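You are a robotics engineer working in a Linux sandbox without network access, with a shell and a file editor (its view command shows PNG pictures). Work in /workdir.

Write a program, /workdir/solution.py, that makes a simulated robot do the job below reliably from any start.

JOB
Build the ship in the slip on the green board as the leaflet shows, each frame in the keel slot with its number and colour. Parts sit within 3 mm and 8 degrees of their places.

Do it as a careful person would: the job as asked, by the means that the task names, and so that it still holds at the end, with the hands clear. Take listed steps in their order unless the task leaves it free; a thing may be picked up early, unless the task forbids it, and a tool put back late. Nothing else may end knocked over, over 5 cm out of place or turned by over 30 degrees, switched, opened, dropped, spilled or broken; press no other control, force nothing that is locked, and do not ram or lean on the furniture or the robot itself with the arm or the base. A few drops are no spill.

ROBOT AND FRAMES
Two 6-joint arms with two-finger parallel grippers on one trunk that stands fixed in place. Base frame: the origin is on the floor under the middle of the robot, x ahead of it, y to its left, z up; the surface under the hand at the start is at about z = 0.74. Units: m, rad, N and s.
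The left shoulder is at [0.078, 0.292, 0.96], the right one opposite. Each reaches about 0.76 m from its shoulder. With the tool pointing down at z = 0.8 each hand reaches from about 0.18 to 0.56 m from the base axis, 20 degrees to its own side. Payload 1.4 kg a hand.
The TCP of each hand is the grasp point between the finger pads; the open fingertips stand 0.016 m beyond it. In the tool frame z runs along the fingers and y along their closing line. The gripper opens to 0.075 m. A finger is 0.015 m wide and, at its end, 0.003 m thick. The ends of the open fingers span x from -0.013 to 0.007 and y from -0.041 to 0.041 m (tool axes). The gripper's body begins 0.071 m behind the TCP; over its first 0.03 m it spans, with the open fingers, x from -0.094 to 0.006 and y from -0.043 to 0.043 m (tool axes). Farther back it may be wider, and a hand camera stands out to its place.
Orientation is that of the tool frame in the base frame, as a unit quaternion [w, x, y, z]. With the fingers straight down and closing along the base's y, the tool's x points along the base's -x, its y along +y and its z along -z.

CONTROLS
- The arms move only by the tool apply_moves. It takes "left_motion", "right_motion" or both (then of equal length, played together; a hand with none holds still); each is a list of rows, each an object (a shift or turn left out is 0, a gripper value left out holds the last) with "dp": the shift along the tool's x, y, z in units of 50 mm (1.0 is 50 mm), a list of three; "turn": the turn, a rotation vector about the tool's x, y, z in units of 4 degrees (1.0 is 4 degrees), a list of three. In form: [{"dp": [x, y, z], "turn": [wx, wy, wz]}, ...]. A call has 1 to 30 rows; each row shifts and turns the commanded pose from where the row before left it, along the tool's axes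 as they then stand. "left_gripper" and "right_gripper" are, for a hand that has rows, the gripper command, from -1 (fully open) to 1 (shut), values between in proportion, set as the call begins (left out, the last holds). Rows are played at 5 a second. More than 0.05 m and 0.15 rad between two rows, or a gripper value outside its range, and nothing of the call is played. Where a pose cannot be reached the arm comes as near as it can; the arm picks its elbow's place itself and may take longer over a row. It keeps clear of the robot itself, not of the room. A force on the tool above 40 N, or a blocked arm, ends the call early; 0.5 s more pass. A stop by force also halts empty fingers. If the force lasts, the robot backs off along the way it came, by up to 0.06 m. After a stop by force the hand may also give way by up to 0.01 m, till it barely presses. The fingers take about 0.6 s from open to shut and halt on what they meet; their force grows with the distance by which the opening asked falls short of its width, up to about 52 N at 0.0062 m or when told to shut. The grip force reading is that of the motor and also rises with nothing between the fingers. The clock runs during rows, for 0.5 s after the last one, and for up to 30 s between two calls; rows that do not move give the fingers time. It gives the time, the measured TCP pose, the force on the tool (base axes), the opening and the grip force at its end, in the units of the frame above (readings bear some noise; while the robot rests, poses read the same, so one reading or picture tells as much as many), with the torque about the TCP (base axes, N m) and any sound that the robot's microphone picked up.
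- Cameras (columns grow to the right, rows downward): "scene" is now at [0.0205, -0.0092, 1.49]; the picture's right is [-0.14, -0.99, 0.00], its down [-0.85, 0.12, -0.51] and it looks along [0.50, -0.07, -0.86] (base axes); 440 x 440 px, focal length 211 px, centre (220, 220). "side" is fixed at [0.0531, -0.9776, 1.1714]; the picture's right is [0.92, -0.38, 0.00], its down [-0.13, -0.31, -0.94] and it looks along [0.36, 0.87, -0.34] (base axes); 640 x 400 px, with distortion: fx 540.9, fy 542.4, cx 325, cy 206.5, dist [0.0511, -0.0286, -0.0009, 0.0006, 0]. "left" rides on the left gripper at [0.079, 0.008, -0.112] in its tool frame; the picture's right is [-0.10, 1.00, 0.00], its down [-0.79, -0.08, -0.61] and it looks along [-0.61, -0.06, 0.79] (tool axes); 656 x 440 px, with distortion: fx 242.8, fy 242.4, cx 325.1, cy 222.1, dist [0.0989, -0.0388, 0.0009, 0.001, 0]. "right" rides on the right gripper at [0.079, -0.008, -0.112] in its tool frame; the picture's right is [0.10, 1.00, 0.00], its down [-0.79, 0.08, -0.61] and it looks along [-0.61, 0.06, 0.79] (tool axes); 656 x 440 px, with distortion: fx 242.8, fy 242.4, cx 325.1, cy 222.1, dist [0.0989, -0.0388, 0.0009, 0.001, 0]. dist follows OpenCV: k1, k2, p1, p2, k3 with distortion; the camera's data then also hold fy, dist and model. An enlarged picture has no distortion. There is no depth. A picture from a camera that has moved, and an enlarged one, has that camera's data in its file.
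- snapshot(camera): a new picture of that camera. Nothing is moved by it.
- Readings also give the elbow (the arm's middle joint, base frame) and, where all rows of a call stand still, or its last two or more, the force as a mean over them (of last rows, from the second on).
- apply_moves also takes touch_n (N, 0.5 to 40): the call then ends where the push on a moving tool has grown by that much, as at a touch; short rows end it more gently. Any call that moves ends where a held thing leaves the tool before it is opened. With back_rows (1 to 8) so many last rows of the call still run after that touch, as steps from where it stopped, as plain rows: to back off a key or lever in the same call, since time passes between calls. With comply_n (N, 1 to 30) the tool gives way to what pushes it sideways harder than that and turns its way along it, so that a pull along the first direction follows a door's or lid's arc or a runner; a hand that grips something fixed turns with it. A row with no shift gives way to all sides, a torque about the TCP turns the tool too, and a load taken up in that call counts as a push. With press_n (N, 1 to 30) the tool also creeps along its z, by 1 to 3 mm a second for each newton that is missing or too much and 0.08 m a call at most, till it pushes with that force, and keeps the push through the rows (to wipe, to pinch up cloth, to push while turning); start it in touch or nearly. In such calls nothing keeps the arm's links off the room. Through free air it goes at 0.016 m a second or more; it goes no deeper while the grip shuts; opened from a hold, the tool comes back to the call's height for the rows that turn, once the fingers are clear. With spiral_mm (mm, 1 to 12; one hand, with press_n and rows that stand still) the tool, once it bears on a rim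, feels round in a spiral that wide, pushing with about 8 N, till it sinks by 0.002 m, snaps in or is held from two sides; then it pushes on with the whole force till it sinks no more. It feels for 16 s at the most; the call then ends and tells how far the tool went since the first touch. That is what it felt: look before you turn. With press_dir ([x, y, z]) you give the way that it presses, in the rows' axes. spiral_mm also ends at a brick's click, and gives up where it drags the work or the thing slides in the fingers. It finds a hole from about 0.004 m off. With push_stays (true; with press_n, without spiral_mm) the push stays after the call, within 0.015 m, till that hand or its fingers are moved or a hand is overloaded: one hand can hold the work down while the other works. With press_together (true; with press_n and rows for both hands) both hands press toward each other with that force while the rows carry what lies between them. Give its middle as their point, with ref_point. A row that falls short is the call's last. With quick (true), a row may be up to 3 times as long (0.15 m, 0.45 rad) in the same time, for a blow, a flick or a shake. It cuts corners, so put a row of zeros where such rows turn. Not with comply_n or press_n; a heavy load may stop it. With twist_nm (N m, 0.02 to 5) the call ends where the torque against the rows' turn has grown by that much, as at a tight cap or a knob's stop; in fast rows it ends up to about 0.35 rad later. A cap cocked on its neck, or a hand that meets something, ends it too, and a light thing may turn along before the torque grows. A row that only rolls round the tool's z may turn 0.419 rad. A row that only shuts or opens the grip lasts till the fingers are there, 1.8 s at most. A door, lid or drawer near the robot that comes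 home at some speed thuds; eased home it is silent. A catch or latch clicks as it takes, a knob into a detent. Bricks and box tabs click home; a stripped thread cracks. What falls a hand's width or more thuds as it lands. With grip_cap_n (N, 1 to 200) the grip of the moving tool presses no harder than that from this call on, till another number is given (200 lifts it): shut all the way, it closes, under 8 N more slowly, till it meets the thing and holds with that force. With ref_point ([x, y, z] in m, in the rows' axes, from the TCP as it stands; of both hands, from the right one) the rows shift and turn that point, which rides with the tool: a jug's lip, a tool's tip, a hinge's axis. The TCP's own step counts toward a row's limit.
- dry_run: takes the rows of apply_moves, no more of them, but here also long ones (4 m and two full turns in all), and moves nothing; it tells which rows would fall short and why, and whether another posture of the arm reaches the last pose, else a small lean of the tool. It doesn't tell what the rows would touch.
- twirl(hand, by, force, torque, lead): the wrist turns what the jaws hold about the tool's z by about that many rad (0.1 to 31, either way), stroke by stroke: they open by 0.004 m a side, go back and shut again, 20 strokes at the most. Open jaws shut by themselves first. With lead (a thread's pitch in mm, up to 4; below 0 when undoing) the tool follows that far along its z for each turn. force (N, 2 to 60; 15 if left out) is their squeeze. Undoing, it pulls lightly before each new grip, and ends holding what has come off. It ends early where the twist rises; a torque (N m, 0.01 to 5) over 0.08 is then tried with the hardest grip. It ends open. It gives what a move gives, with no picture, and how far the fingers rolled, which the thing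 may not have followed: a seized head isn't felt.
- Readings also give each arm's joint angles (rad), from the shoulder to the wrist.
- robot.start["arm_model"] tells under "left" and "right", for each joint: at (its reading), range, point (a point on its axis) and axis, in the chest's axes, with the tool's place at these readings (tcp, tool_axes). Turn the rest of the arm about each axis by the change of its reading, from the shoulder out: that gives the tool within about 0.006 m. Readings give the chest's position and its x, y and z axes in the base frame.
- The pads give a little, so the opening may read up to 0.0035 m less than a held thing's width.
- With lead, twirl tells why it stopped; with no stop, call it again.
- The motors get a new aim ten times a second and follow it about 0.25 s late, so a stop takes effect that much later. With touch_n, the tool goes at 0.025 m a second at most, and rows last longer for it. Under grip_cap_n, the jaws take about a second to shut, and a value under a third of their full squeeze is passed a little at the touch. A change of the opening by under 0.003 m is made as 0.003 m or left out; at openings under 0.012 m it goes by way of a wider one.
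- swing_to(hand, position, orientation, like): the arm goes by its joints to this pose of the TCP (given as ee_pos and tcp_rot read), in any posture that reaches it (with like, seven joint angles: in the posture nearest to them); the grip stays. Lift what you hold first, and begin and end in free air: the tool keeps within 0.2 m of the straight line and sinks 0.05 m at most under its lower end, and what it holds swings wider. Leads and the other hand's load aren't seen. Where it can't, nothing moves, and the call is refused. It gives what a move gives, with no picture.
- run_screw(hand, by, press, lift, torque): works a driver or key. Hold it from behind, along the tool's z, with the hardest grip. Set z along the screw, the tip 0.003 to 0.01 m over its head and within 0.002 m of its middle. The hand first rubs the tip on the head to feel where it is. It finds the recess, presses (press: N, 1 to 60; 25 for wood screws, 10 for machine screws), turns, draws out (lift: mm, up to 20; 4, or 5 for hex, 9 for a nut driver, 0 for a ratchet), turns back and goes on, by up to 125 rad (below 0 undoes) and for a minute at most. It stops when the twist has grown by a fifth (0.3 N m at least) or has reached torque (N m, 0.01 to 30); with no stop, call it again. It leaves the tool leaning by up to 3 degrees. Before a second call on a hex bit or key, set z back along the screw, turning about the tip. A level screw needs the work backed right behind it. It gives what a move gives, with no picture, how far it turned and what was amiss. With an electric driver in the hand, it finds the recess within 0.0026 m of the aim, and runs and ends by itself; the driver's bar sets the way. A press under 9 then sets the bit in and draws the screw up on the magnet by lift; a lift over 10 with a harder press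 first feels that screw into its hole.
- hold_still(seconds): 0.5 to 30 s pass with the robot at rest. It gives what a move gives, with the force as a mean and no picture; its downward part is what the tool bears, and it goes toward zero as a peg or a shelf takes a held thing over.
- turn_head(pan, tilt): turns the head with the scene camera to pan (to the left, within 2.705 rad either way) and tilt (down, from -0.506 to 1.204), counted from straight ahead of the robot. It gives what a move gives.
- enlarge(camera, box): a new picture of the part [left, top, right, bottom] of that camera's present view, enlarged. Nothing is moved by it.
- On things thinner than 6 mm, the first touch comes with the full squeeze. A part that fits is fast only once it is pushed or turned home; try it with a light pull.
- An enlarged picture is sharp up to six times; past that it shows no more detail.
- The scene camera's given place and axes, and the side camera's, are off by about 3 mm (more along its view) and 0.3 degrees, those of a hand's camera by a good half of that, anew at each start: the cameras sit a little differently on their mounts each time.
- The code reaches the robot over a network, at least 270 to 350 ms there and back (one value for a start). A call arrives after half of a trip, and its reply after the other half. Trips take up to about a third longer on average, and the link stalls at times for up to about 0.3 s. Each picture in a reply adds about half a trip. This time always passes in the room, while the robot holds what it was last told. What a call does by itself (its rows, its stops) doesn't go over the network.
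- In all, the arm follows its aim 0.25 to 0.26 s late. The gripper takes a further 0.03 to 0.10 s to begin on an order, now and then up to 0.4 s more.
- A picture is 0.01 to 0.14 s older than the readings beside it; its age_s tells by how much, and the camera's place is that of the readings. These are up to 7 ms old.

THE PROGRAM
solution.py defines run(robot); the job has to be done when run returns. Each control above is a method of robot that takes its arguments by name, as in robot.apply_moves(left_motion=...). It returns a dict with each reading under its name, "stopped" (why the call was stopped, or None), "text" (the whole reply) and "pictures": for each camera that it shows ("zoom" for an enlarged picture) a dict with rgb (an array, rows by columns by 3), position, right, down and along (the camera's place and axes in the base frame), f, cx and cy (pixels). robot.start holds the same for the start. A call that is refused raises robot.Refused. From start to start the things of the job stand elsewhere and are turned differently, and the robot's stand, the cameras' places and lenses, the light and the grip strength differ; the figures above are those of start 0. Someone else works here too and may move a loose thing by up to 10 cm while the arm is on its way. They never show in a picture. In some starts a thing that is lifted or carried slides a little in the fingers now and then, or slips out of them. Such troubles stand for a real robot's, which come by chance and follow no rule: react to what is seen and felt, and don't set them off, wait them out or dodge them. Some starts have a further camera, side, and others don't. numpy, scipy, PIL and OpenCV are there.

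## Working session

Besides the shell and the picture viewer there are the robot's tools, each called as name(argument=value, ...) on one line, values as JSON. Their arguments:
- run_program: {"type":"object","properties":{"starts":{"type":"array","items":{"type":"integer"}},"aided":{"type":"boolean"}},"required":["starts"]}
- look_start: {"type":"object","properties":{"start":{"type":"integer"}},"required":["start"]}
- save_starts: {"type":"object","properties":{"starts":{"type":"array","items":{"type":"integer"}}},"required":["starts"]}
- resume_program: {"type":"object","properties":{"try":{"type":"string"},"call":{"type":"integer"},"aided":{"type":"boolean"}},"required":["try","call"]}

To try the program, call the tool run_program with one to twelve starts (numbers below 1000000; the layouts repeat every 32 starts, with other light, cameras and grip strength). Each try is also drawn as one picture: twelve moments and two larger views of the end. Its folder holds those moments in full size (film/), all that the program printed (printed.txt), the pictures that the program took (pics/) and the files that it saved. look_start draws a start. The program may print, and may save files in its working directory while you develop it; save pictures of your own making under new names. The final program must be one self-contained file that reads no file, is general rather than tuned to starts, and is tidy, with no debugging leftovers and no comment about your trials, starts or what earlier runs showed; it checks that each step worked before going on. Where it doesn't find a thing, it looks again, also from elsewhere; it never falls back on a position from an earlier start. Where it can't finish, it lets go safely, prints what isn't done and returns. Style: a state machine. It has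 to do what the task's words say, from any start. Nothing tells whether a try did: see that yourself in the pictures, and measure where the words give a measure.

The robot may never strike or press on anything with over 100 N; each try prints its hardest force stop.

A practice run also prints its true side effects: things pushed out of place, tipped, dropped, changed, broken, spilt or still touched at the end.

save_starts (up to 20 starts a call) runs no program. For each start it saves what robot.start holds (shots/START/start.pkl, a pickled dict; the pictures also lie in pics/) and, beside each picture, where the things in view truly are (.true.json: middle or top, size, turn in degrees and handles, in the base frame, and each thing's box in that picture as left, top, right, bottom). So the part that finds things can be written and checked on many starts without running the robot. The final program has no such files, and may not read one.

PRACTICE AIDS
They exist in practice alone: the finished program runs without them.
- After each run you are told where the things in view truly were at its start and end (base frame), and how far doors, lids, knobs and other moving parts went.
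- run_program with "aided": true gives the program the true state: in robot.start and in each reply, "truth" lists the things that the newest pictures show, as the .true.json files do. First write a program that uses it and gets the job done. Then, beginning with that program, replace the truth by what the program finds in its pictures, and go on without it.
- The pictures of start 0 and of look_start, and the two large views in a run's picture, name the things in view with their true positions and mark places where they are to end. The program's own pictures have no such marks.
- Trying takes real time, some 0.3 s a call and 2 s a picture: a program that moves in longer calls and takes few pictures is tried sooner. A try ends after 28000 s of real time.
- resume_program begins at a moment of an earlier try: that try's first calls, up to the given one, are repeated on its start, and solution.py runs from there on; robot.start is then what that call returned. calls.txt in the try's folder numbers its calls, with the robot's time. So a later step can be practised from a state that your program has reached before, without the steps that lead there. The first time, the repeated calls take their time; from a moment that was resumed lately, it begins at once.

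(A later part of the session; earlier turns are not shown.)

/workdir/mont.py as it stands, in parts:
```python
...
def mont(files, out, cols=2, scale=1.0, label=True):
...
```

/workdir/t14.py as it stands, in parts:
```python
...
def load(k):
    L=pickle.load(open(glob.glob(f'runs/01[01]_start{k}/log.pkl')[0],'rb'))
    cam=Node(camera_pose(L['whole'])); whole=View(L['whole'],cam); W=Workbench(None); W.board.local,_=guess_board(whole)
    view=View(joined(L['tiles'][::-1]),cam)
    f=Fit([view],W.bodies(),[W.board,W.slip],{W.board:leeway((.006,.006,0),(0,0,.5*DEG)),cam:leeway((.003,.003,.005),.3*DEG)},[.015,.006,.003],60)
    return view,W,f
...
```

run_program(starts=[216,107,99,81,83,84,85,86,90,91,93,94])

```text
start 216: the program ran to its end; ended at 1716 s after 704 calls; force stops 0; side effects: none; picture: runs/039_start216/film.png
truly, at the start (base frame, m): plywood keel middle [0.28, -0.046, 0.783], turned -90.0 degrees; number one frame middle [0.32, 0.319, 0.773], turned -90.0 degrees; number two frame middle [0.46, 0.273, 0.773], turned -90.0 degrees; number three frame middle [0.32, 0.227, 0.773], turned -90.0 degrees; number four frame middle [0.46, 0.365, 0.773], turned -90.0 degrees; number five frame middle [0.32, 0.365, 0.773], turned -90.0 degrees; number six frame middle [0.46, 0.227, 0.773], turned -90.0 degrees; number seven frame middle [0.32, 0.273, 0.773], turned -90.0 degrees; number eight frame middle [0.46, 0.319, 0.773], turned -90.0 degrees; number nine frame middle [0.46, 0.181, 0.773], turned -90.0 degrees; aft deck middle [0.552, -0.415, 0.755], turned 150.0 degrees; fore deck middle [0.38, -0.348, 0.755], turned -90.0 degrees; white deckhouse middle [0.231, -0.269, 0.759], turned -173.0 degrees; cargo grating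 middle [0.279, -0.383, 0.755], turned -147.0 degrees; brass capstan middle [0.49, -0.194, 0.756], turned -32.0 degrees; water cask middle [0.56, 0.118, 0.747], turned -52.0 degrees
truly, at the end (base frame, m): plywood keel middle [0.42, -0.051, 0.797], turned -90.0 degrees; number one frame middle [0.42, 0.085, 0.803], turned -90.0 degrees; number two frame middle [0.42, 0.055, 0.803], turned -90.0 degrees; number three frame middle [0.42, 0.025, 0.803], turned -91.0 degrees; number four frame middle [0.42, -0.005, 0.803], turned -90.0 degrees; number five frame middle [0.42, -0.035, 0.803], turned -90.0 degrees; number six frame middle [0.42, -0.065, 0.803], turned -90.0 degrees; number seven frame middle [0.42, -0.095, 0.803], turned -90.0 degrees; number eight frame middle [0.42, -0.125, 0.803], turned -90.0 degrees; number nine frame middle [0.42, -0.155, 0.803], turned -90.0 degrees; aft deck middle [0.42, 0.044, 0.831], turned -90.0 degrees; fore deck middle [0.42, -0.112, 0.831], turned -90.0 degrees; white deckhouse middle [0.42, 0.051, 0.839], turned 90.0 degrees; cargo grating middle [0.42, -0.082, 0.835], turned -90.0 degrees; brass capstan middle [0.42, -0.148, 0.836], turned -100.0 degrees; water cask middle [0.395, -0.009, 0.835], turned 122.0 degrees
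inspect: the aft mast leans by 5.2 mm
The ship is built.

start 107: the program ran to its end; ended at 2459 s after 976 calls; force stops 0; side effects: none; picture: runs/039_start107/film.png
truly, at the start (base frame, m): plywood keel middle [0.38, -0.096, 0.783], turned -90.0 degrees; number one frame middle [0.42, 0.269, 0.773], turned -90.0 degrees; number two frame middle [0.56, 0.223, 0.773], turned -90.0 degrees; number three frame middle [0.42, 0.177, 0.773], turned -90.0 degrees; number four frame middle [0.56, 0.315, 0.773], turned -90.0 degrees; number five frame middle [0.42, 0.315, 0.773], turned -90.0 degrees; number six frame middle [0.56, 0.177, 0.773], turned -90.0 degrees; number seven frame middle [0.42, 0.223, 0.773], turned -90.0 degrees; number eight frame middle [0.56, 0.269, 0.773], turned -90.0 degrees; number nine frame middle [0.56, 0.131, 0.773], turned -90.0 degrees; aft deck middle [0.617, -0.437, 0.755], turned 64.0 degrees; fore deck middle [0.48, -0.398, 0.755], turned -90.0 degrees; white deckhouse middle [0.337, -0.35, 0.759], turned -136.0 degrees; cargo grating middle [0.39, -0.453, 0.755], turned -15.0 degrees; brass capstan middle [0.302, -0.468, 0.751], turned -106.0 degrees; water cask middle [0.637, -0.07, 0.755], turned 61.0 degrees
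truly, at the end (base frame, m): plywood keel middle [0.52, -0.101, 0.797], turned -90.0 degrees; number one frame middle [0.52, 0.035, 0.803], turned -90.0 degrees; number two frame middle [0.52, 0.005, 0.803], turned -90.0 degrees; number three frame middle [0.52, -0.025, 0.803], turned -90.0 degrees; number four frame middle [0.52, -0.055, 0.803], turned -90.0 degrees; number five frame middle [0.52, -0.085, 0.803], turned -90.0 degrees; number six frame middle [0.52, -0.115, 0.803], turned -90.0 degrees; number seven frame middle [0.52, -0.145, 0.803], turned -90.0 degrees; number eight frame middle [0.52, -0.175, 0.803], turned -90.0 degrees; number nine frame middle [0.52, -0.205, 0.803], turned -88.0 degrees; aft deck middle [0.52, -0.006, 0.831], turned -90.0 degrees; fore deck middle [0.52, -0.161, 0.831], turned -90.0 degrees; white deckhouse middle [0.52, 0.001, 0.839], turned -90.0 degrees; cargo grating middle [0.519, -0.131, 0.835], turned 180.0 degrees; brass capstan middle [0.519, -0.197, 0.836], turned 11.0 degrees; water cask middle [0.495, -0.059, 0.835], turned 69.0 degrees
carry: the right camera does not make out the board
inspect: the aft mast leans by 2.5 mm
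Not done: near cask

start 99: the program ran to its end; ended at 1872 s after 803 calls; force stops 0; side effects: none; picture: runs/039_start99/film.png
truly, at the start (base frame, m): plywood keel middle [0.38, -0.096, 0.783], turned -90.0 degrees; number one frame middle [0.42, 0.269, 0.773], turned -90.0 degrees; number two frame middle [0.56, 0.223, 0.773], turned -90.0 degrees; number three frame middle [0.42, 0.177, 0.773], turned -90.0 degrees; number four frame middle [0.56, 0.315, 0.773], turned -90.0 degrees; number five frame middle [0.42, 0.315, 0.773], turned -90.0 degrees; number six frame middle [0.56, 0.177, 0.773], turned -90.0 degrees; number seven frame middle [0.42, 0.223, 0.773], turned -90.0 degrees; number eight frame middle [0.56, 0.269, 0.773], turned -90.0 degrees; number nine frame middle [0.56, 0.131, 0.773], turned -90.0 degrees; aft deck middle [0.611, -0.4, 0.755], turned 81.0 degrees; fore deck middle [0.48, -0.398, 0.755], turned -90.0 degrees; white deckhouse middle [0.416, -0.23, 0.759], turned 94.0 degrees; cargo grating middle [0.406, -0.406, 0.755], turned 29.0 degrees; brass capstan middle [0.526, -0.505, 0.756], turned 159.0 degrees; water cask middle [0.454, -0.296, 0.755], turned -151.0 degrees
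truly, at the end (base frame, m): plywood keel middle [0.521, -0.101, 0.797], turned -90.0 degrees; number one frame middle [0.52, 0.035, 0.803], turned -90.0 degrees; number two frame middle [0.52, 0.005, 0.803], turned -90.0 degrees; number three frame middle [0.52, -0.026, 0.803], turned -90.0 degrees; number four frame middle [0.52, -0.056, 0.803], turned -90.0 degrees; number five frame middle [0.52, -0.086, 0.803], turned -90.0 degrees; number six frame middle [0.52, -0.115, 0.803], turned -90.0 degrees; number seven frame middle [0.52, -0.145, 0.803], turned -90.0 degrees; number eight frame middle [0.52, -0.175, 0.803], turned -90.0 degrees; number nine frame middle [0.52, -0.205, 0.803], turned -90.0 degrees; aft deck middle [0.521, -0.006, 0.831], turned -90.0 degrees; fore deck middle [0.52, -0.162, 0.831], turned -90.0 degrees; white deckhouse middle [0.52, 0.001, 0.839], turned 90.0 degrees; cargo grating middle [0.52, -0.131, 0.835], turned 0.0 degrees; brass capstan middle [0.52, -0.197, 0.836], turned -85.0 degrees; water cask middle [0.546, -0.059, 0.835], turned 146.0 degrees
inspect: the aft mast leans by 3.5 mm
check: the aft mast sits 3.9 mm and 3.2 degrees off
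The ship is built.

start 81: the program ran to its end; ended at 1748 s after 760 calls; force stops 0; side effects: none; picture: runs/039_start81/film.png
truly, at the start (base frame, m): plywood keel middle [0.38, -0.196, 0.783], turned -90.0 degrees; number one frame middle [0.42, 0.169, 0.773], turned -90.0 degrees; number two frame middle [0.56, 0.123, 0.773], turned -90.0 degrees; number three frame middle [0.42, 0.077, 0.773], turned -90.0 degrees; number four frame middle [0.56, 0.215, 0.773], turned -90.0 degrees; number five frame middle [0.42, 0.215, 0.773], turned -90.0 degrees; number six frame middle [0.56, 0.077, 0.773], turned -90.0 degrees; number seven frame middle [0.42, 0.123, 0.773], turned -90.0 degrees; number eight frame middle [0.56, 0.169, 0.773], turned -90.0 degrees; number nine frame middle [0.56, 0.031, 0.773], turned -90.0 degrees; aft deck middle [0.646, -0.511, 0.755], turned 21.0 degrees; fore deck middle [0.451, -0.571, 0.755], turned 98.0 degrees; white deckhouse middle [0.311, -0.465, 0.759], turned 70.0 degrees; cargo grating middle [0.534, -0.624, 0.754], turned -74.0 degrees; brass capstan middle [0.489, -0.46, 0.756], turned -24.0 degrees; water cask middle [0.317, -0.327, 0.755], turned -100.0 degrees
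truly, at the end (base frame, m): plywood keel middle [0.52, -0.201, 0.797], turned -90.0 degrees; number one frame middle [0.52, -0.065, 0.803], turned -90.0 degrees; number two frame middle [0.52, -0.095, 0.803], turned -90.0 degrees; number three frame middle [0.52, -0.125, 0.803], turned -90.0 degrees; number four frame middle [0.52, -0.155, 0.803], turned -90.0 degrees; number five frame middle [0.52, -0.185, 0.803], turned -90.0 degrees; number six frame middle [0.52, -0.215, 0.803], turned -90.0 degrees; number seven frame middle [0.52, -0.245, 0.803], turned -90.0 degrees; number eight frame middle [0.52, -0.275, 0.803], turned -90.0 degrees; number nine frame middle [0.52, -0.305, 0.803], turned -90.0 degrees; aft deck middle [0.52, -0.106, 0.831], turned -90.0 degrees; fore deck middle [0.52, -0.261, 0.831], turned -90.0 degrees; white deckhouse middle [0.521, -0.099, 0.839], turned 90.0 degrees; cargo grating middle [0.52, -0.231, 0.835], turned 0.0 degrees; brass capstan middle [0.52, -0.297, 0.836], turned -2.0 degrees; water cask middle [0.545, -0.159, 0.835], turned -148.0 degrees
carry: the right arm was stopped: stopped in row 6 (right hand): the held thing left the tool; the commanded pose is now the measured one
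carry: the right arm was stopped: stopped in row 4 (right hand): the held thing left the tool; the commanded pose is now the measured one
inspect: the aft mast leans by 4.4 mm
The ship is built.

start 83: the program ran to its end; ended at 1570 s after 684 calls; force stops 0; side effects: none; picture: runs/039_start83/film.png
truly, at the start (base frame, m): plywood keel middle [0.33, -0.196, 0.783], turned -90.0 degrees; number one frame middle [0.37, 0.169, 0.773], turned -90.0 degrees; number two frame middle [0.51, 0.123, 0.773], turned -90.0 degrees; number three frame middle [0.37, 0.077, 0.773], turned -90.0 degrees; number four frame middle [0.51, 0.215, 0.773], turned -90.0 degrees; number five frame middle [0.37, 0.215, 0.773], turned -90.0 degrees; number six frame middle [0.51, 0.077, 0.773], turned -90.0 degrees; number seven frame middle [0.37, 0.123, 0.773], turned -90.0 degrees; number eight frame middle [0.51, 0.169, 0.773], turned -90.0 degrees; number nine frame middle [0.51, 0.031, 0.773], turned -90.0 degrees; aft deck middle [0.61, -0.503, 0.754], turned 142.0 degrees; fore deck middle [0.426, -0.554, 0.755], turned -124.0 degrees; white deckhouse middle [0.277, -0.467, 0.759], turned -70.0 degrees; cargo grating middle [0.258, -0.301, 0.754], turned -31.0 degrees; brass capstan middle [0.4, -0.434, 0.756], turned -7.0 degrees; water cask middle [0.589, 0.03, 0.755], turned -128.0 degrees
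truly, at the end (base frame, m): plywood keel middle [0.47, -0.202, 0.797], turned -90.0 degrees; number one frame middle [0.47, -0.066, 0.803], turned -90.0 degrees; number two frame middle [0.47, -0.096, 0.803], turned -90.0 degrees; number three frame middle [0.47, -0.125, 0.803], turned -90.0 degrees; number four frame middle [0.47, -0.155, 0.803], turned -90.0 degrees; number five frame middle [0.47, -0.185, 0.803], turned -90.0 degrees; number six frame middle [0.47, -0.216, 0.803], turned -90.0 degrees; number seven frame middle [0.47, -0.245, 0.803], turned -90.0 degrees; number eight frame middle [0.47, -0.276, 0.803], turned -90.0 degrees; number nine frame middle [0.47, -0.305, 0.803], turned -90.0 degrees; aft deck middle [0.47, -0.106, 0.831], turned -90.0 degrees; fore deck middle [0.47, -0.262, 0.831], turned -90.0 degrees; white deckhouse middle [0.47, -0.1, 0.839], turned -90.0 degrees; cargo grating middle [0.47, -0.232, 0.835], turned 0.0 degrees; brass capstan middle [0.471, -0.298, 0.836], turned 112.0 degrees; water cask middle [0.446, -0.16, 0.835], turned -89.0 degrees
grasp: the fingers do not get down to the frame 5
check: the fore mast sits 4.5 mm and 3.5 degrees off
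check: the fore mast sits 3.5 mm and 2.9 degrees off
inspect: the aft mast leans by 4.9 mm
The ship is built.

start 84: the program ran to its end; ended at 1492 s after 643 calls; force stops 0; side effects: none; picture: runs/039_start84/film.png
truly, at the start (base frame, m): plywood keel middle [0.38, 0.004, 0.783], turned -90.0 degrees; number one frame middle [0.42, 0.369, 0.773], turned -90.0 degrees; number two frame middle [0.56, 0.323, 0.773], turned -90.0 degrees; number three frame middle [0.42, 0.277, 0.773], turned -90.0 degrees; number four frame middle [0.56, 0.415, 0.773], turned -90.0 degrees; number five frame middle [0.42, 0.415, 0.773], turned -90.0 degrees; number six frame middle [0.56, 0.277, 0.773], turned -90.0 degrees; number seven frame middle [0.42, 0.323, 0.773], turned -90.0 degrees; number eight frame middle [0.56, 0.369, 0.773], turned -90.0 degrees; number nine frame middle [0.56, 0.231, 0.773], turned -90.0 degrees; aft deck middle [0.634, -0.374, 0.755], turned -87.0 degrees; fore deck middle [0.48, -0.298, 0.755], turned -90.0 degrees; white deckhouse middle [0.361, -0.382, 0.759], turned 32.0 degrees; cargo grating middle [0.331, -0.252, 0.755], turned -147.0 degrees; brass capstan middle [0.44, -0.4, 0.756], turned 19.0 degrees; water cask middle [0.613, 0.19, 0.755], turned 122.0 degrees
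truly, at the end (base frame, m): plywood keel middle [0.52, -0.001, 0.797], turned -90.0 degrees; number one frame middle [0.52, 0.135, 0.803], turned -90.0 degrees; number two frame middle [0.52, 0.105, 0.803], turned -90.0 degrees; number three frame middle [0.52, 0.075, 0.803], turned -90.0 degrees; number four frame middle [0.52, 0.045, 0.803], turned -90.0 degrees; number five frame middle [0.52, 0.015, 0.803], turned -90.0 degrees; number six frame middle [0.52, -0.015, 0.803], turned -90.0 degrees; number seven frame middle [0.52, -0.045, 0.803], turned -90.0 degrees; number eight frame middle [0.52, -0.075, 0.803], turned -90.0 degrees; number nine frame middle [0.52, -0.105, 0.803], turned -90.0 degrees; aft deck middle [0.52, 0.094, 0.831], turned -90.0 degrees; fore deck middle [0.521, -0.061, 0.831], turned -90.0 degrees; white deckhouse middle [0.52, 0.102, 0.839], turned 90.0 degrees; cargo grating middle [0.521, -0.031, 0.835], turned 0.0 degrees; brass capstan middle [0.521, -0.097, 0.836], turned 146.0 degrees; water cask middle [0.545, 0.041, 0.835], turned 101.0 degrees
inspect: the fore mast leans by 9.5 mm
inspect: the aft mast leans by 6.4 mm
grasp: the fingers do not get down to the aft mast
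The ship is built.

start 85: the program ran to its end; ended at 1488 s after 653 calls; force stops 0; side effects: none; picture: runs/039_start85/film.png
truly, at the start (base frame, m): plywood keel middle [0.38, -0.146, 0.783], turned -90.0 degrees; number one frame middle [0.42, 0.219, 0.773], turned -90.0 degrees; number two frame middle [0.56, 0.173, 0.773], turned -90.0 degrees; number three frame middle [0.42, 0.127, 0.773], turned -90.0 degrees; number four frame middle [0.56, 0.265, 0.773], turned -90.0 degrees; number five frame middle [0.42, 0.265, 0.773], turned -90.0 degrees; number six frame middle [0.56, 0.127, 0.773], turned -90.0 degrees; number seven frame middle [0.42, 0.173, 0.773], turned -90.0 degrees; number eight frame middle [0.56, 0.219, 0.773], turned -90.0 degrees; number nine frame middle [0.56, 0.081, 0.773], turned -90.0 degrees; aft deck middle [0.65, -0.42, 0.755], turned 163.0 degrees; fore deck middle [0.429, -0.474, 0.755], turned -6.0 degrees; white deckhouse middle [0.312, -0.121, 0.759], turned -13.0 degrees; cargo grating middle [0.312, -0.526, 0.755], turned -151.0 degrees; brass capstan middle [0.413, -0.551, 0.756], turned -14.0 degrees; water cask middle [0.445, -0.082, 0.755], turned -150.0 degrees
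truly, at the end (base frame, m): plywood keel middle [0.517, -0.151, 0.797], turned -91.0 degrees; number one frame middle [0.52, -0.015, 0.803], turned -91.0 degrees; number two frame middle [0.519, -0.045, 0.803], turned -91.0 degrees; number three frame middle [0.519, -0.075, 0.803], turned -91.0 degrees; number four frame middle [0.518, -0.105, 0.803], turned -91.0 degrees; number five frame middle [0.517, -0.135, 0.803], turned -91.0 degrees; number six frame middle [0.517, -0.165, 0.803], turned -91.0 degrees; number seven frame middle [0.516, -0.195, 0.803], turned -91.0 degrees; number eight frame middle [0.515, -0.225, 0.803], turned -91.0 degrees; number nine frame middle [0.515, -0.255, 0.803], turned -92.0 degrees; aft deck middle [0.519, -0.056, 0.831], turned -91.0 degrees; fore deck middle [0.516, -0.211, 0.831], turned -91.0 degrees; white deckhouse middle [0.52, -0.049, 0.839], turned -91.0 degrees; cargo grating middle [0.517, -0.181, 0.835], turned 89.0 degrees; brass capstan middle [0.515, -0.247, 0.836], turned 89.0 degrees; water cask middle [0.493, -0.108, 0.835], turned -156.0 degrees
inspect: the fore mast leans by 5.4 mm
The ship is built.

start 86: the program ran to its end; ended at 1439 s after 645 calls; force stops 0; side effects: none; picture: runs/039_start86/film.png
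truly, at the start (base frame, m): plywood keel middle [0.38, -0.096, 0.783], turned -90.0 degrees; number one frame middle [0.42, 0.269, 0.773], turned -90.0 degrees; number two frame middle [0.56, 0.223, 0.773], turned -90.0 degrees; number three frame middle [0.42, 0.177, 0.773], turned -90.0 degrees; number four frame middle [0.56, 0.315, 0.773], turned -90.0 degrees; number five frame middle [0.42, 0.315, 0.773], turned -90.0 degrees; number six frame middle [0.56, 0.177, 0.773], turned -90.0 degrees; number seven frame middle [0.42, 0.223, 0.773], turned -90.0 degrees; number eight frame middle [0.56, 0.269, 0.773], turned -90.0 degrees; number nine frame middle [0.56, 0.131, 0.773], turned -90.0 degrees; aft deck middle [0.62, -0.381, 0.755], turned 163.0 degrees; fore deck middle [0.48, -0.398, 0.755], turned -90.0 degrees; white deckhouse middle [0.47, -0.284, 0.759], turned 98.0 degrees; cargo grating middle [0.329, -0.263, 0.755], turned 37.0 degrees; brass capstan middle [0.545, -0.507, 0.756], turned 174.0 degrees; water cask middle [0.426, 0.023, 0.755], turned 54.0 degrees
truly, at the end (base frame, m): plywood keel middle [0.52, -0.102, 0.797], turned -90.0 degrees; number one frame middle [0.52, 0.034, 0.803], turned -90.0 degrees; number two frame middle [0.52, 0.004, 0.803], turned -90.0 degrees; number three frame middle [0.52, -0.026, 0.803], turned -90.0 degrees; number four frame middle [0.52, -0.056, 0.803], turned -90.0 degrees; number five frame middle [0.52, -0.086, 0.803], turned -90.0 degrees; number six frame middle [0.52, -0.116, 0.803], turned -90.0 degrees; number seven frame middle [0.52, -0.146, 0.803], turned -90.0 degrees; number eight frame middle [0.52, -0.176, 0.803], turned -90.0 degrees; number nine frame middle [0.52, -0.206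, 0.803], turned -90.0 degrees; aft deck middle [0.52, -0.006, 0.831], turned -90.0 degrees; fore deck middle [0.52, -0.162, 0.831], turned -90.0 degrees; white deckhouse middle [0.52, 0.0, 0.839], turned 90.0 degrees; cargo grating middle [0.52, -0.132, 0.835], turned -90.0 degrees; brass capstan middle [0.52, -0.198, 0.836], turned -120.0 degrees; water cask middle [0.494, -0.059, 0.835], turned 106.0 degrees
The ship is built.

start 90: the program ran to its end; ended at 1482 s after 664 calls; force stops 0; side effects: none; picture: runs/039_start90/film.png
truly, at the start (base frame, m): plywood keel middle [0.38, -0.046, 0.783], turned -90.0 degrees; number one frame middle [0.42, 0.319, 0.773], turned -90.0 degrees; number two frame middle [0.56, 0.273, 0.773], turned -90.0 degrees; number three frame middle [0.42, 0.227, 0.773], turned -90.0 degrees; number four frame middle [0.56, 0.365, 0.773], turned -90.0 degrees; number five frame middle [0.42, 0.365, 0.773], turned -90.0 degrees; number six frame middle [0.56, 0.227, 0.773], turned -90.0 degrees; number seven frame middle [0.42, 0.273, 0.773], turned -90.0 degrees; number eight frame middle [0.56, 0.319, 0.773], turned -90.0 degrees; number nine frame middle [0.56, 0.181, 0.773], turned -90.0 degrees; aft deck middle [0.609, -0.439, 0.755], turned -102.0 degrees; fore deck middle [0.447, -0.462, 0.755], turned -47.0 degrees; white deckhouse middle [0.517, -0.304, 0.759], turned 154.0 degrees; cargo grating middle [0.319, -0.429, 0.755], turned 101.0 degrees; brass capstan middle [0.466, -0.224, 0.756], turned -119.0 degrees; water cask middle [0.408, -0.157, 0.755], turned 53.0 degrees
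truly, at the end (base frame, m): plywood keel middle [0.52, -0.051, 0.797], turned -90.0 degrees; number one frame middle [0.52, 0.085, 0.803], turned -90.0 degrees; number two frame middle [0.52, 0.055, 0.803], turned -90.0 degrees; number three frame middle [0.52, 0.025, 0.803], turned -90.0 degrees; number four frame middle [0.52, -0.005, 0.803], turned -90.0 degrees; number five frame middle [0.52, -0.035, 0.803], turned -90.0 degrees; number six frame middle [0.52, -0.065, 0.803], turned -90.0 degrees; number seven frame middle [0.52, -0.095, 0.803], turned -90.0 degrees; number eight frame middle [0.52, -0.125, 0.803], turned -90.0 degrees; number nine frame middle [0.52, -0.155, 0.803], turned -90.0 degrees; aft deck middle [0.52, 0.044, 0.831], turned -90.0 degrees; fore deck middle [0.52, -0.111, 0.831], turned -90.0 degrees; white deckhouse middle [0.52, 0.051, 0.839], turned 90.0 degrees; cargo grating middle [0.52, -0.081, 0.835], turned 90.0 degrees; brass capstan middle [0.52, -0.148, 0.836], turned 34.0 degrees; water cask middle [0.495, -0.009, 0.835], turned 104.0 degrees
inspect: the aft mast leans by 3.9 mm
The ship is built.

start 91: the program ran to its end; ended at 1739 s after 725 calls; force stops 0; side effects: none; picture: runs/039_start91/film.png
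truly, at the start (base frame, m): plywood keel middle [0.33, -0.096, 0.783], turned -90.0 degrees; number one frame middle [0.37, 0.269, 0.773], turned -90.0 degrees; number two frame middle [0.51, 0.223, 0.773], turned -90.0 degrees; number three frame middle [0.37, 0.177, 0.773], turned -90.0 degrees; number four frame middle [0.51, 0.315, 0.773], turned -90.0 degrees; number five frame middle [0.37, 0.315, 0.773], turned -90.0 degrees; number six frame middle [0.51, 0.177, 0.773], turned -90.0 degrees; number seven frame middle [0.37, 0.223, 0.773], turned -90.0 degrees; number eight frame middle [0.51, 0.269, 0.773], turned -90.0 degrees; number nine frame middle [0.51, 0.131, 0.773], turned -90.0 degrees; aft deck middle [0.588, -0.447, 0.755], turned 6.0 degrees; fore deck middle [0.403, -0.398, 0.755], turned -94.0 degrees; white deckhouse middle [0.561, -0.226, 0.759], turned -10.0 degrees; cargo grating middle [0.254, -0.309, 0.754], turned -159.0 degrees; brass capstan middle [0.572, -0.353, 0.756], turned -52.0 degrees; water cask middle [0.445, 0.277, 0.755], turned 127.0 degrees
truly, at the end (base frame, m): plywood keel middle [0.47, -0.101, 0.797], turned -90.0 degrees; number one frame middle [0.47, 0.035, 0.803], turned -90.0 degrees; number two frame middle [0.47, 0.005, 0.803], turned -90.0 degrees; number three frame middle [0.47, -0.025, 0.803], turned -90.0 degrees; number four frame middle [0.47, -0.055, 0.803], turned -90.0 degrees; number five frame middle [0.47, -0.085, 0.803], turned -90.0 degrees; number six frame middle [0.47, -0.115, 0.803], turned -90.0 degrees; number seven frame middle [0.47, -0.145, 0.803], turned -90.0 degrees; number eight frame middle [0.47, -0.175, 0.803], turned -90.0 degrees; number nine frame middle [0.47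, -0.205, 0.803], turned -90.0 degrees; aft deck middle [0.471, -0.005, 0.831], turned -90.0 degrees; fore deck middle [0.471, -0.162, 0.831], turned -90.0 degrees; white deckhouse middle [0.47, 0.002, 0.839], turned 90.0 degrees; cargo grating middle [0.47, -0.132, 0.835], turned -180.0 degrees; brass capstan middle [0.471, -0.197, 0.836], turned -44.0 degrees; water cask middle [0.496, -0.058, 0.835], turned 175.0 degrees
inspect: the fore mast leans by 6.4 mm
inspect: the aft mast leans by 3.9 mm
inspect: the fore mast leans by 4.1 mm
The ship is built.

start 93: the program ran to its end; ended at 1524 s after 641 calls; force stops 0; side effects: none; picture: runs/039_start93/film.png
truly, at the start (base frame, m): plywood keel middle [0.33, 0.004, 0.783], turned -90.0 degrees; number one frame middle [0.37, 0.369, 0.773], turned -90.0 degrees; number two frame middle [0.51, 0.323, 0.773], turned -90.0 degrees; number three frame middle [0.37, 0.277, 0.773], turned -90.0 degrees; number four frame middle [0.51, 0.415, 0.773], turned -90.0 degrees; number five frame middle [0.37, 0.415, 0.773], turned -90.0 degrees; number six frame middle [0.51, 0.277, 0.773], turned -90.0 degrees; number seven frame middle [0.37, 0.323, 0.773], turned -90.0 degrees; number eight frame middle [0.51, 0.369, 0.773], turned -90.0 degrees; number nine frame middle [0.51, 0.231, 0.773], turned -90.0 degrees; aft deck middle [0.602, -0.315, 0.754], turned -129.0 degrees; fore deck middle [0.41, -0.429, 0.754], turned -3.0 degrees; white deckhouse middle [0.288, 0.042, 0.759], turned 63.0 degrees; cargo grating middle [0.348, -0.339, 0.755], turned 76.0 degrees; brass capstan middle [0.31, -0.285, 0.756], turned -2.0 degrees; water cask middle [0.46, 0.236, 0.755], turned -18.0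 degrees
truly, at the end (base frame, m): plywood keel middle [0.47, -0.001, 0.797], turned -90.0 degrees; number one frame middle [0.47, 0.135, 0.803], turned -90.0 degrees; number two frame middle [0.47, 0.105, 0.803], turned -90.0 degrees; number three frame middle [0.47, 0.075, 0.803], turned -90.0 degrees; number four frame middle [0.47, 0.045, 0.803], turned -90.0 degrees; number five frame middle [0.47, 0.015, 0.803], turned -90.0 degrees; number six frame middle [0.47, -0.015, 0.803], turned -90.0 degrees; number seven frame middle [0.47, -0.045, 0.803], turned -90.0 degrees; number eight frame middle [0.47, -0.075, 0.803], turned -90.0 degrees; number nine frame middle [0.47, -0.105, 0.803], turned -91.0 degrees; aft deck middle [0.47, 0.095, 0.831], turned -90.0 degrees; fore deck middle [0.47, -0.062, 0.831], turned -90.0 degrees; white deckhouse middle [0.47, 0.102, 0.839], turned 90.0 degrees; cargo grating middle [0.471, -0.032, 0.835], turned -180.0 degrees; brass capstan middle [0.47, -0.097, 0.836], turned -47.0 degrees; water cask middle [0.446, 0.042, 0.835], turned -90.0 degrees
The ship is built.

start 94: the program ran to its end; ended at 1486 s after 654 calls; force stops 0; side effects: none; picture: runs/039_start94/film.png
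truly, at the start (base frame, m): plywood keel middle [0.38, 0.004, 0.783], turned -90.0 degrees; number one frame middle [0.42, 0.369, 0.773], turned -90.0 degrees; number two frame middle [0.56, 0.323, 0.773], turned -90.0 degrees; number three frame middle [0.42, 0.277, 0.773], turned -90.0 degrees; number four frame middle [0.56, 0.415, 0.773], turned -90.0 degrees; number five frame middle [0.42, 0.415, 0.773], turned -90.0 degrees; number six frame middle [0.56, 0.277, 0.773], turned -90.0 degrees; number seven frame middle [0.42, 0.323, 0.773], turned -90.0 degrees; number eight frame middle [0.56, 0.369, 0.773], turned -90.0 degrees; number nine frame middle [0.56, 0.231, 0.773], turned -90.0 degrees; aft deck middle [0.645, -0.365, 0.755], turned 68.0 degrees; fore deck middle [0.463, -0.306, 0.755], turned 29.0 degrees; white deckhouse middle [0.443, -0.426, 0.758], turned 50.0 degrees; cargo grating middle [0.33, -0.172, 0.755], turned -179.0 degrees; brass capstan middle [0.658, -0.24, 0.751], turned 118.0 degrees; water cask middle [0.467, -0.184, 0.755], turned 121.0 degrees
truly, at the end (base frame, m): plywood keel middle [0.52, -0.001, 0.797], turned -90.0 degrees; number one frame middle [0.521, 0.135, 0.803], turned -90.0 degrees; number two frame middle [0.521, 0.105, 0.803], turned -90.0 degrees; number three frame middle [0.521, 0.075, 0.803], turned -90.0 degrees; number four frame middle [0.521, 0.045, 0.803], turned -90.0 degrees; number five frame middle [0.521, 0.015, 0.803], turned -90.0 degrees; number six frame middle [0.521, -0.015, 0.803], turned -90.0 degrees; number seven frame middle [0.52, -0.045, 0.803], turned -91.0 degrees; number eight frame middle [0.52, -0.075, 0.803], turned -90.0 degrees; number nine frame middle [0.52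, -0.105, 0.803], turned -90.0 degrees; aft deck middle [0.521, 0.095, 0.831], turned -90.0 degrees; fore deck middle [0.521, -0.061, 0.831], turned -90.0 degrees; white deckhouse middle [0.521, 0.101, 0.839], turned 90.0 degrees; cargo grating middle [0.521, -0.032, 0.835], turned 0.0 degrees; brass capstan middle [0.521, -0.098, 0.836], turned 153.0 degrees; water cask middle [0.546, 0.041, 0.835], turned 117.0 degrees
The ship is built.
```

```bash
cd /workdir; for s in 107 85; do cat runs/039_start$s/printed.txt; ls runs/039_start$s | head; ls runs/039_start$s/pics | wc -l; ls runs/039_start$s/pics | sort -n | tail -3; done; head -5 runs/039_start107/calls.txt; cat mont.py
```

```text
carry: the right camera does not make out the board
inspect: the aft mast leans by 2.5 mm
Not done: near cask
calls.txt
film
film.png
pics
printed.txt
solution.py
1040
1040_zoom.png
1041_zoom.json
1041_zoom.png
inspect: the fore mast leans by 5.4 mm
The ship is built.
calls.txt
film
film.png
pics
printed.txt
solution.py
662
709_zoom.png
710_zoom.json
710_zoom.png
1 3.3 s swing_to
2 4.9 s apply_moves
3 6.5 s swing_to
4 8.1 s apply_moves
5 9.5 s turn_head
import sys, cv2, numpy as np
def mont(files, out, cols=2, scale=1.0, label=True):
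    ims=[cv2.imread(f) if isinstance(f,str) else f for f in files]
    ims=[cv2.resize(i,None,fx=scale,fy=scale,interpolation=cv2.INTER_CUBIC if scale>1 else cv2.INTER_AREA) for i in ims]
    h=max(i.shape[0] for i in ims); w=max(i.shape[1] for i in ims)
    rows=(len(ims)+cols-1)//cols
    M=np.zeros((rows*h,cols*w,3),np.uint8)
    for k,i in enumerate(ims):
        r,c=divmod(k,cols); M[r*h:r*h+i.shape[0],c*w:c*w+i.shape[1]]=i
        if label and isinstance(files[k],str):
            cv2.putText(M,files[k].split('/')[-1],(c*w+3,r*h+12),0,0.4,(0,255,255),1)
    cv2.imwrite(out,M)
if __name__=='__main__':
    mont(sys.argv[4:],sys.argv[1],int(sys.argv[2]),float(sys.argv[3]))
```

View /workdir/runs/039_start107/film.png

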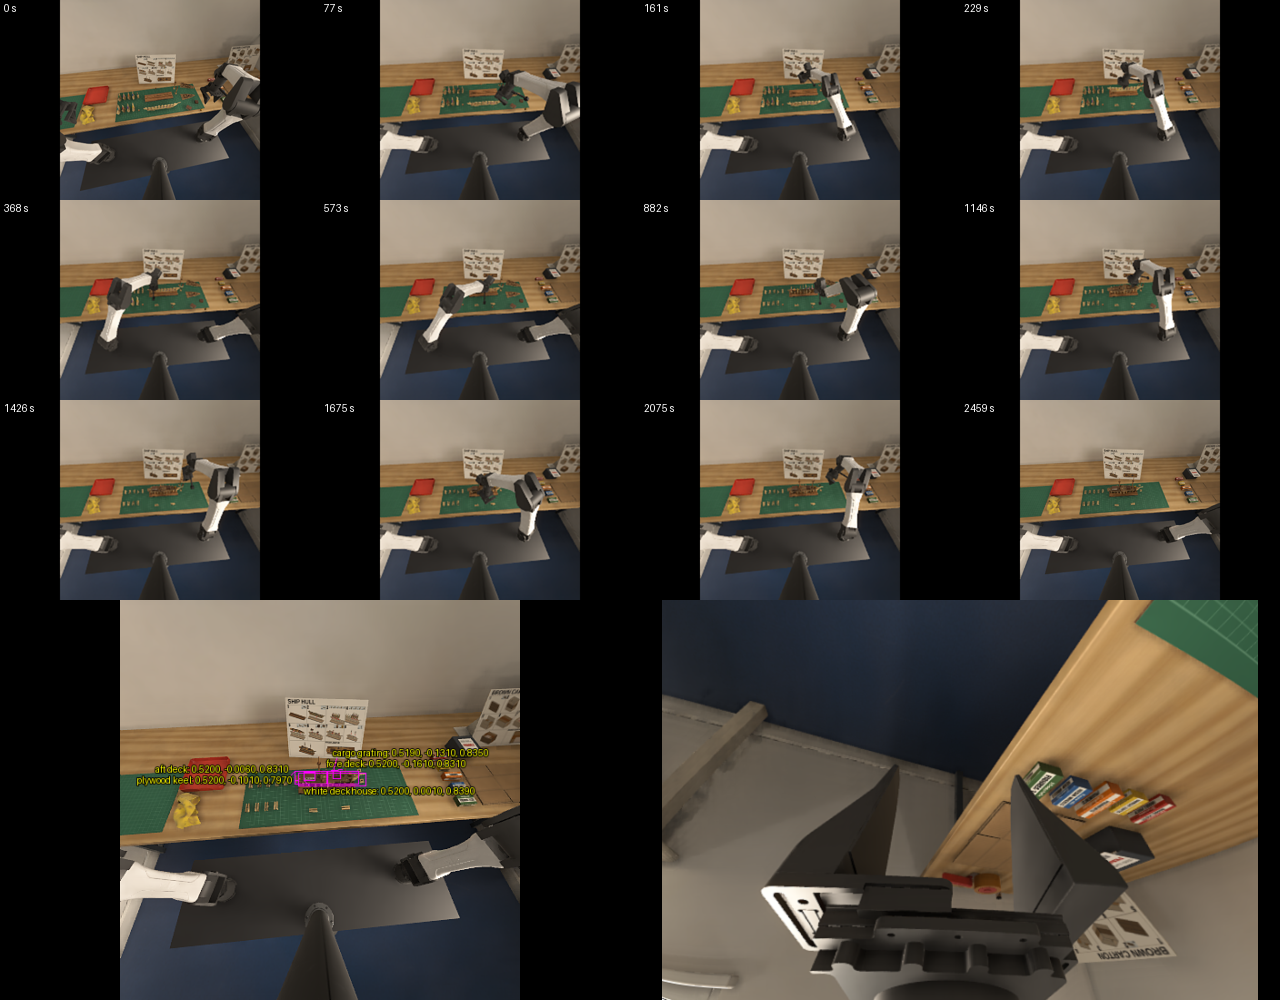

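View /workdir/runs/039_start85/film.png

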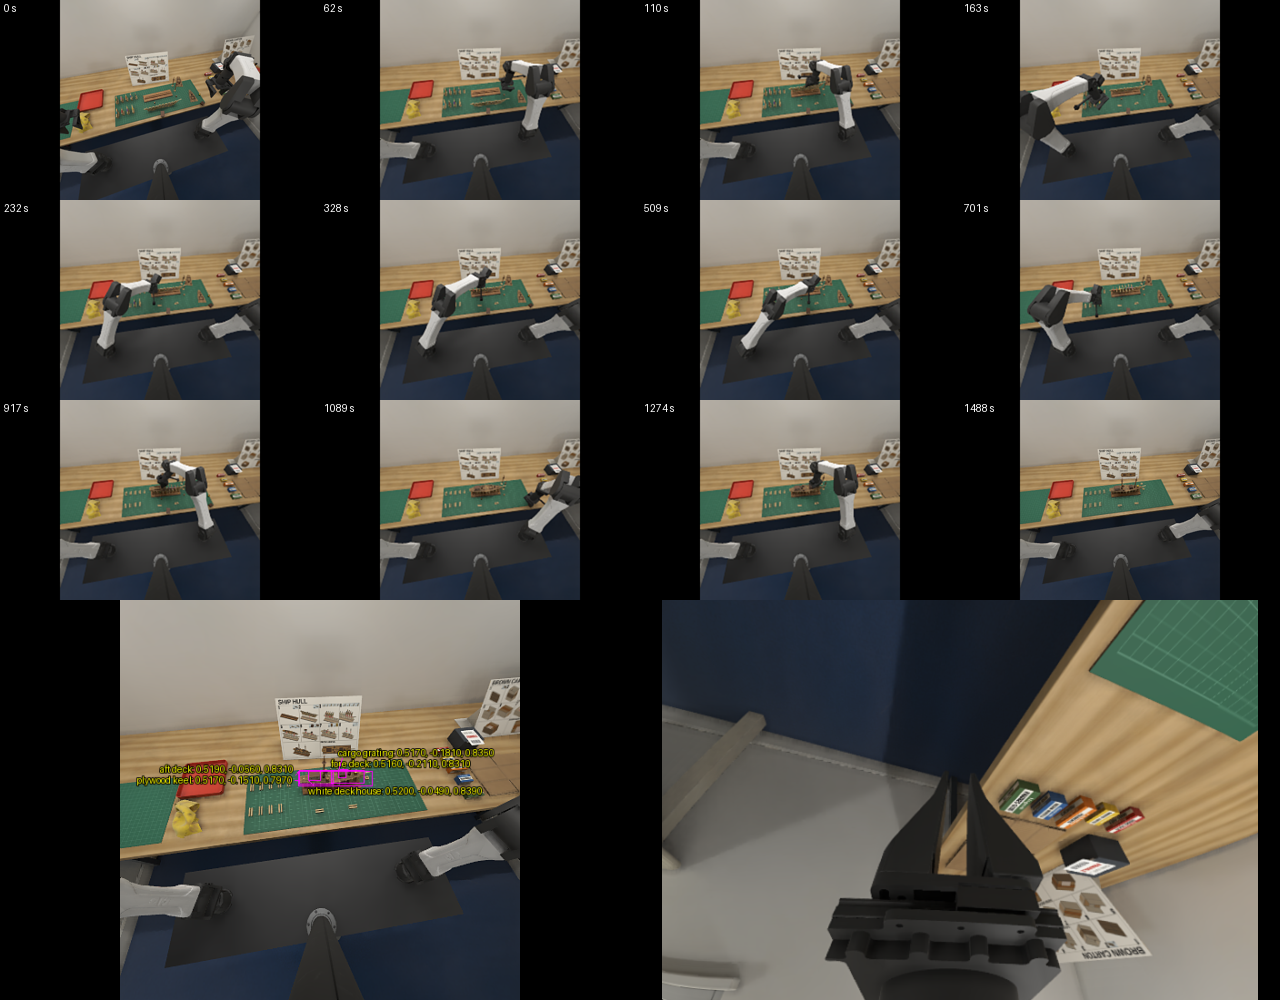

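```bash
cd /workdir && cat > v/t76.py <<'EOF'
import sys,glob,json,os; sys.path.insert(0,'.')
import cv2,numpy as np
from mont import mont
def pics(run): return sorted(glob.glob(f'runs/{run}/pics/*_zoom.png'),key=lambda f:int(os.path.basename(f).split('_')[0]))
def ishead(f): return json.load(open(f[:-3]+'json'))['position'][2]>1.3
if __name__=='__main__':
    for run in sys.argv[1:]:
        P=pics(run); print(run,len(P),''.join('H' if ishead(f) else '.' for f in P[-260:]))
EOF
python3 v/t76.py 039_start107 039_start85; awk '{print $4}' runs/039_start107/calls.txt | tail -330 | uniq -c | tr '\n' ' ' | sed 's/  */ /g; s/apply_moves/M/g; s/enlarge/E/g'
```

```text
039_start107 516 H.H.H.H.H.H.H..............................................................................HH.........HHHH..HHHHHHH....................HHHHHHH.........................HHHH..HHHHHHH...........................HHHH..HHHHHHH...........................HHHH..HHHHHHH
039_start85 327 ........................................................................................................................H.H..H.H.H.H.H.H.H.H.....H.H..H.H.H.H.H.H.................................................................................H..........HHHHHHH
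 1 E 1 M 1 E 1 M 1 E 3 M 1 E 1 M 2 E 1 M 1 E 3 M 1 E 1 M 2 E 1 M 1 E 1 M 1 E 1 M 1 E 1 M 1 E 1 M 1 E 1 M 1 E 3 M 1 E 1 M 2 E 1 M 2 E 1 M 1 E 2 M 1 E 1 M 1 E 1 M 1 E 1 M 1 E 1 M 1 E 3 M 1 E 1 M 4 E 1 M 2 E 1 M 7 E 1 M 2 E 1 M 2 E 3 M 2 E 1 M 2 E 3 M 2 E 1 M 2 E 3 M 2 E 1 M 2 E 2 M 2 E 1 M 2 E 1 M 7 E 1 M 2 E 1 M 2 E 3 M 2 E 1 M 2 E 3 M 2 E 1 M 2 E 3 M 2 E 1 M 2 E 2 M 2 E 1 M 2 E 1 M 2 E 1 M 1 E 2 M 1 E 3 M 1 E 1 M 4 E 1 M 2 E 1 M 7 E 1 M 2 E 1 M 2 E 3 M 2 E 1 M 2 E 3 M 2 E 1 M 2 E 3 M 2 E 1 M 2 E 2 M 2 E 1 M 2 E 3 M 2 E 3 M 2 E 1 M 1 E 2 M 1 E 3 M 1 E 1 M 4 E 1 M 2 E 1 M 7 E 1 M 2 E 1 M 2 E 3 M 2 E 1 M 2 E 3 M 2 E 1 M 2 E 3 M 2 E 1 M 2 E 2 M 2 E 1 M 2 E 3 M 2 E 3 M 2 E 1 M 1 E 2 M 1 E 3 M 1 E 1 M 4 E 1 M 2 E 1 M 7 E 
```

```bash
cd /workdir && python3 - <<'EOF'
import sys; sys.path.insert(0,'.'); sys.path.insert(0,'v')
from t76 import *
P=pics('039_start107'); print([ (os.path.basename(f),cv2.imread(f).shape) for f in P[-40:]])
mont(P[-13:-7]+P[-40:-34],'v/m.png',4,0.5)
EOF
```

```text
[('969_zoom.png', (444, 656, 3)), ('970_zoom.png', (444, 656, 3)), ('972_zoom.png', (444, 656, 3)), ('973_zoom.png', (444, 656, 3)), ('977_zoom.png', (444, 656, 3)), ('978_zoom.png', (444, 656, 3)), ('980_zoom.png', (444, 656, 3)), ('981_zoom.png', (444, 656, 3)), ('986_zoom.png', (444, 656, 3)), ('987_zoom.png', (444, 656, 3)), ('989_zoom.png', (444, 656, 3)), ('990_zoom.png', (444, 656, 3)), ('994_zoom.png', (444, 656, 3)), ('995_zoom.png', (444, 656, 3)), ('997_zoom.png', (444, 656, 3)), ('998_zoom.png', (444, 656, 3)), ('1001_zoom.png', (444, 656, 3)), ('1002_zoom.png', (444, 656, 3)), ('1004_zoom.png', (444, 656, 3)), ('1005_zoom.png', (444, 656, 3)), ('1009_zoom.png', (444, 656, 3)), ('1010_zoom.png', (444, 656, 3)), ('1014_zoom.png', (444, 656, 3)), ('1015_zoom.png', (444, 656, 3)),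 ('1017_zoom.png', (444, 656, 3)), ('1020_zoom.png', (444, 656, 3)), ('1025_zoom.png', (444, 656, 3)), ('1027_zoom.png', (440, 440, 3)), ('1028_zoom.png', (440, 440, 3)), ('1029_zoom.png', (440, 440, 3)), ('1030_zoom.png', (440, 440, 3)), ('1032_zoom.png', (444, 656, 3)), ('1033_zoom.png', (444, 656, 3)), ('1035_zoom.png', (440, 440, 3)), ('1036_zoom.png', (440, 440, 3)), ('1037_zoom.png', (440, 440, 3)), ('1038_zoom.png', (440, 440, 3)), ('1039_zoom.png', (440, 440, 3)), ('1040_zoom.png', (440, 440, 3)), ('1041_zoom.png', (440, 440, 3))]
```

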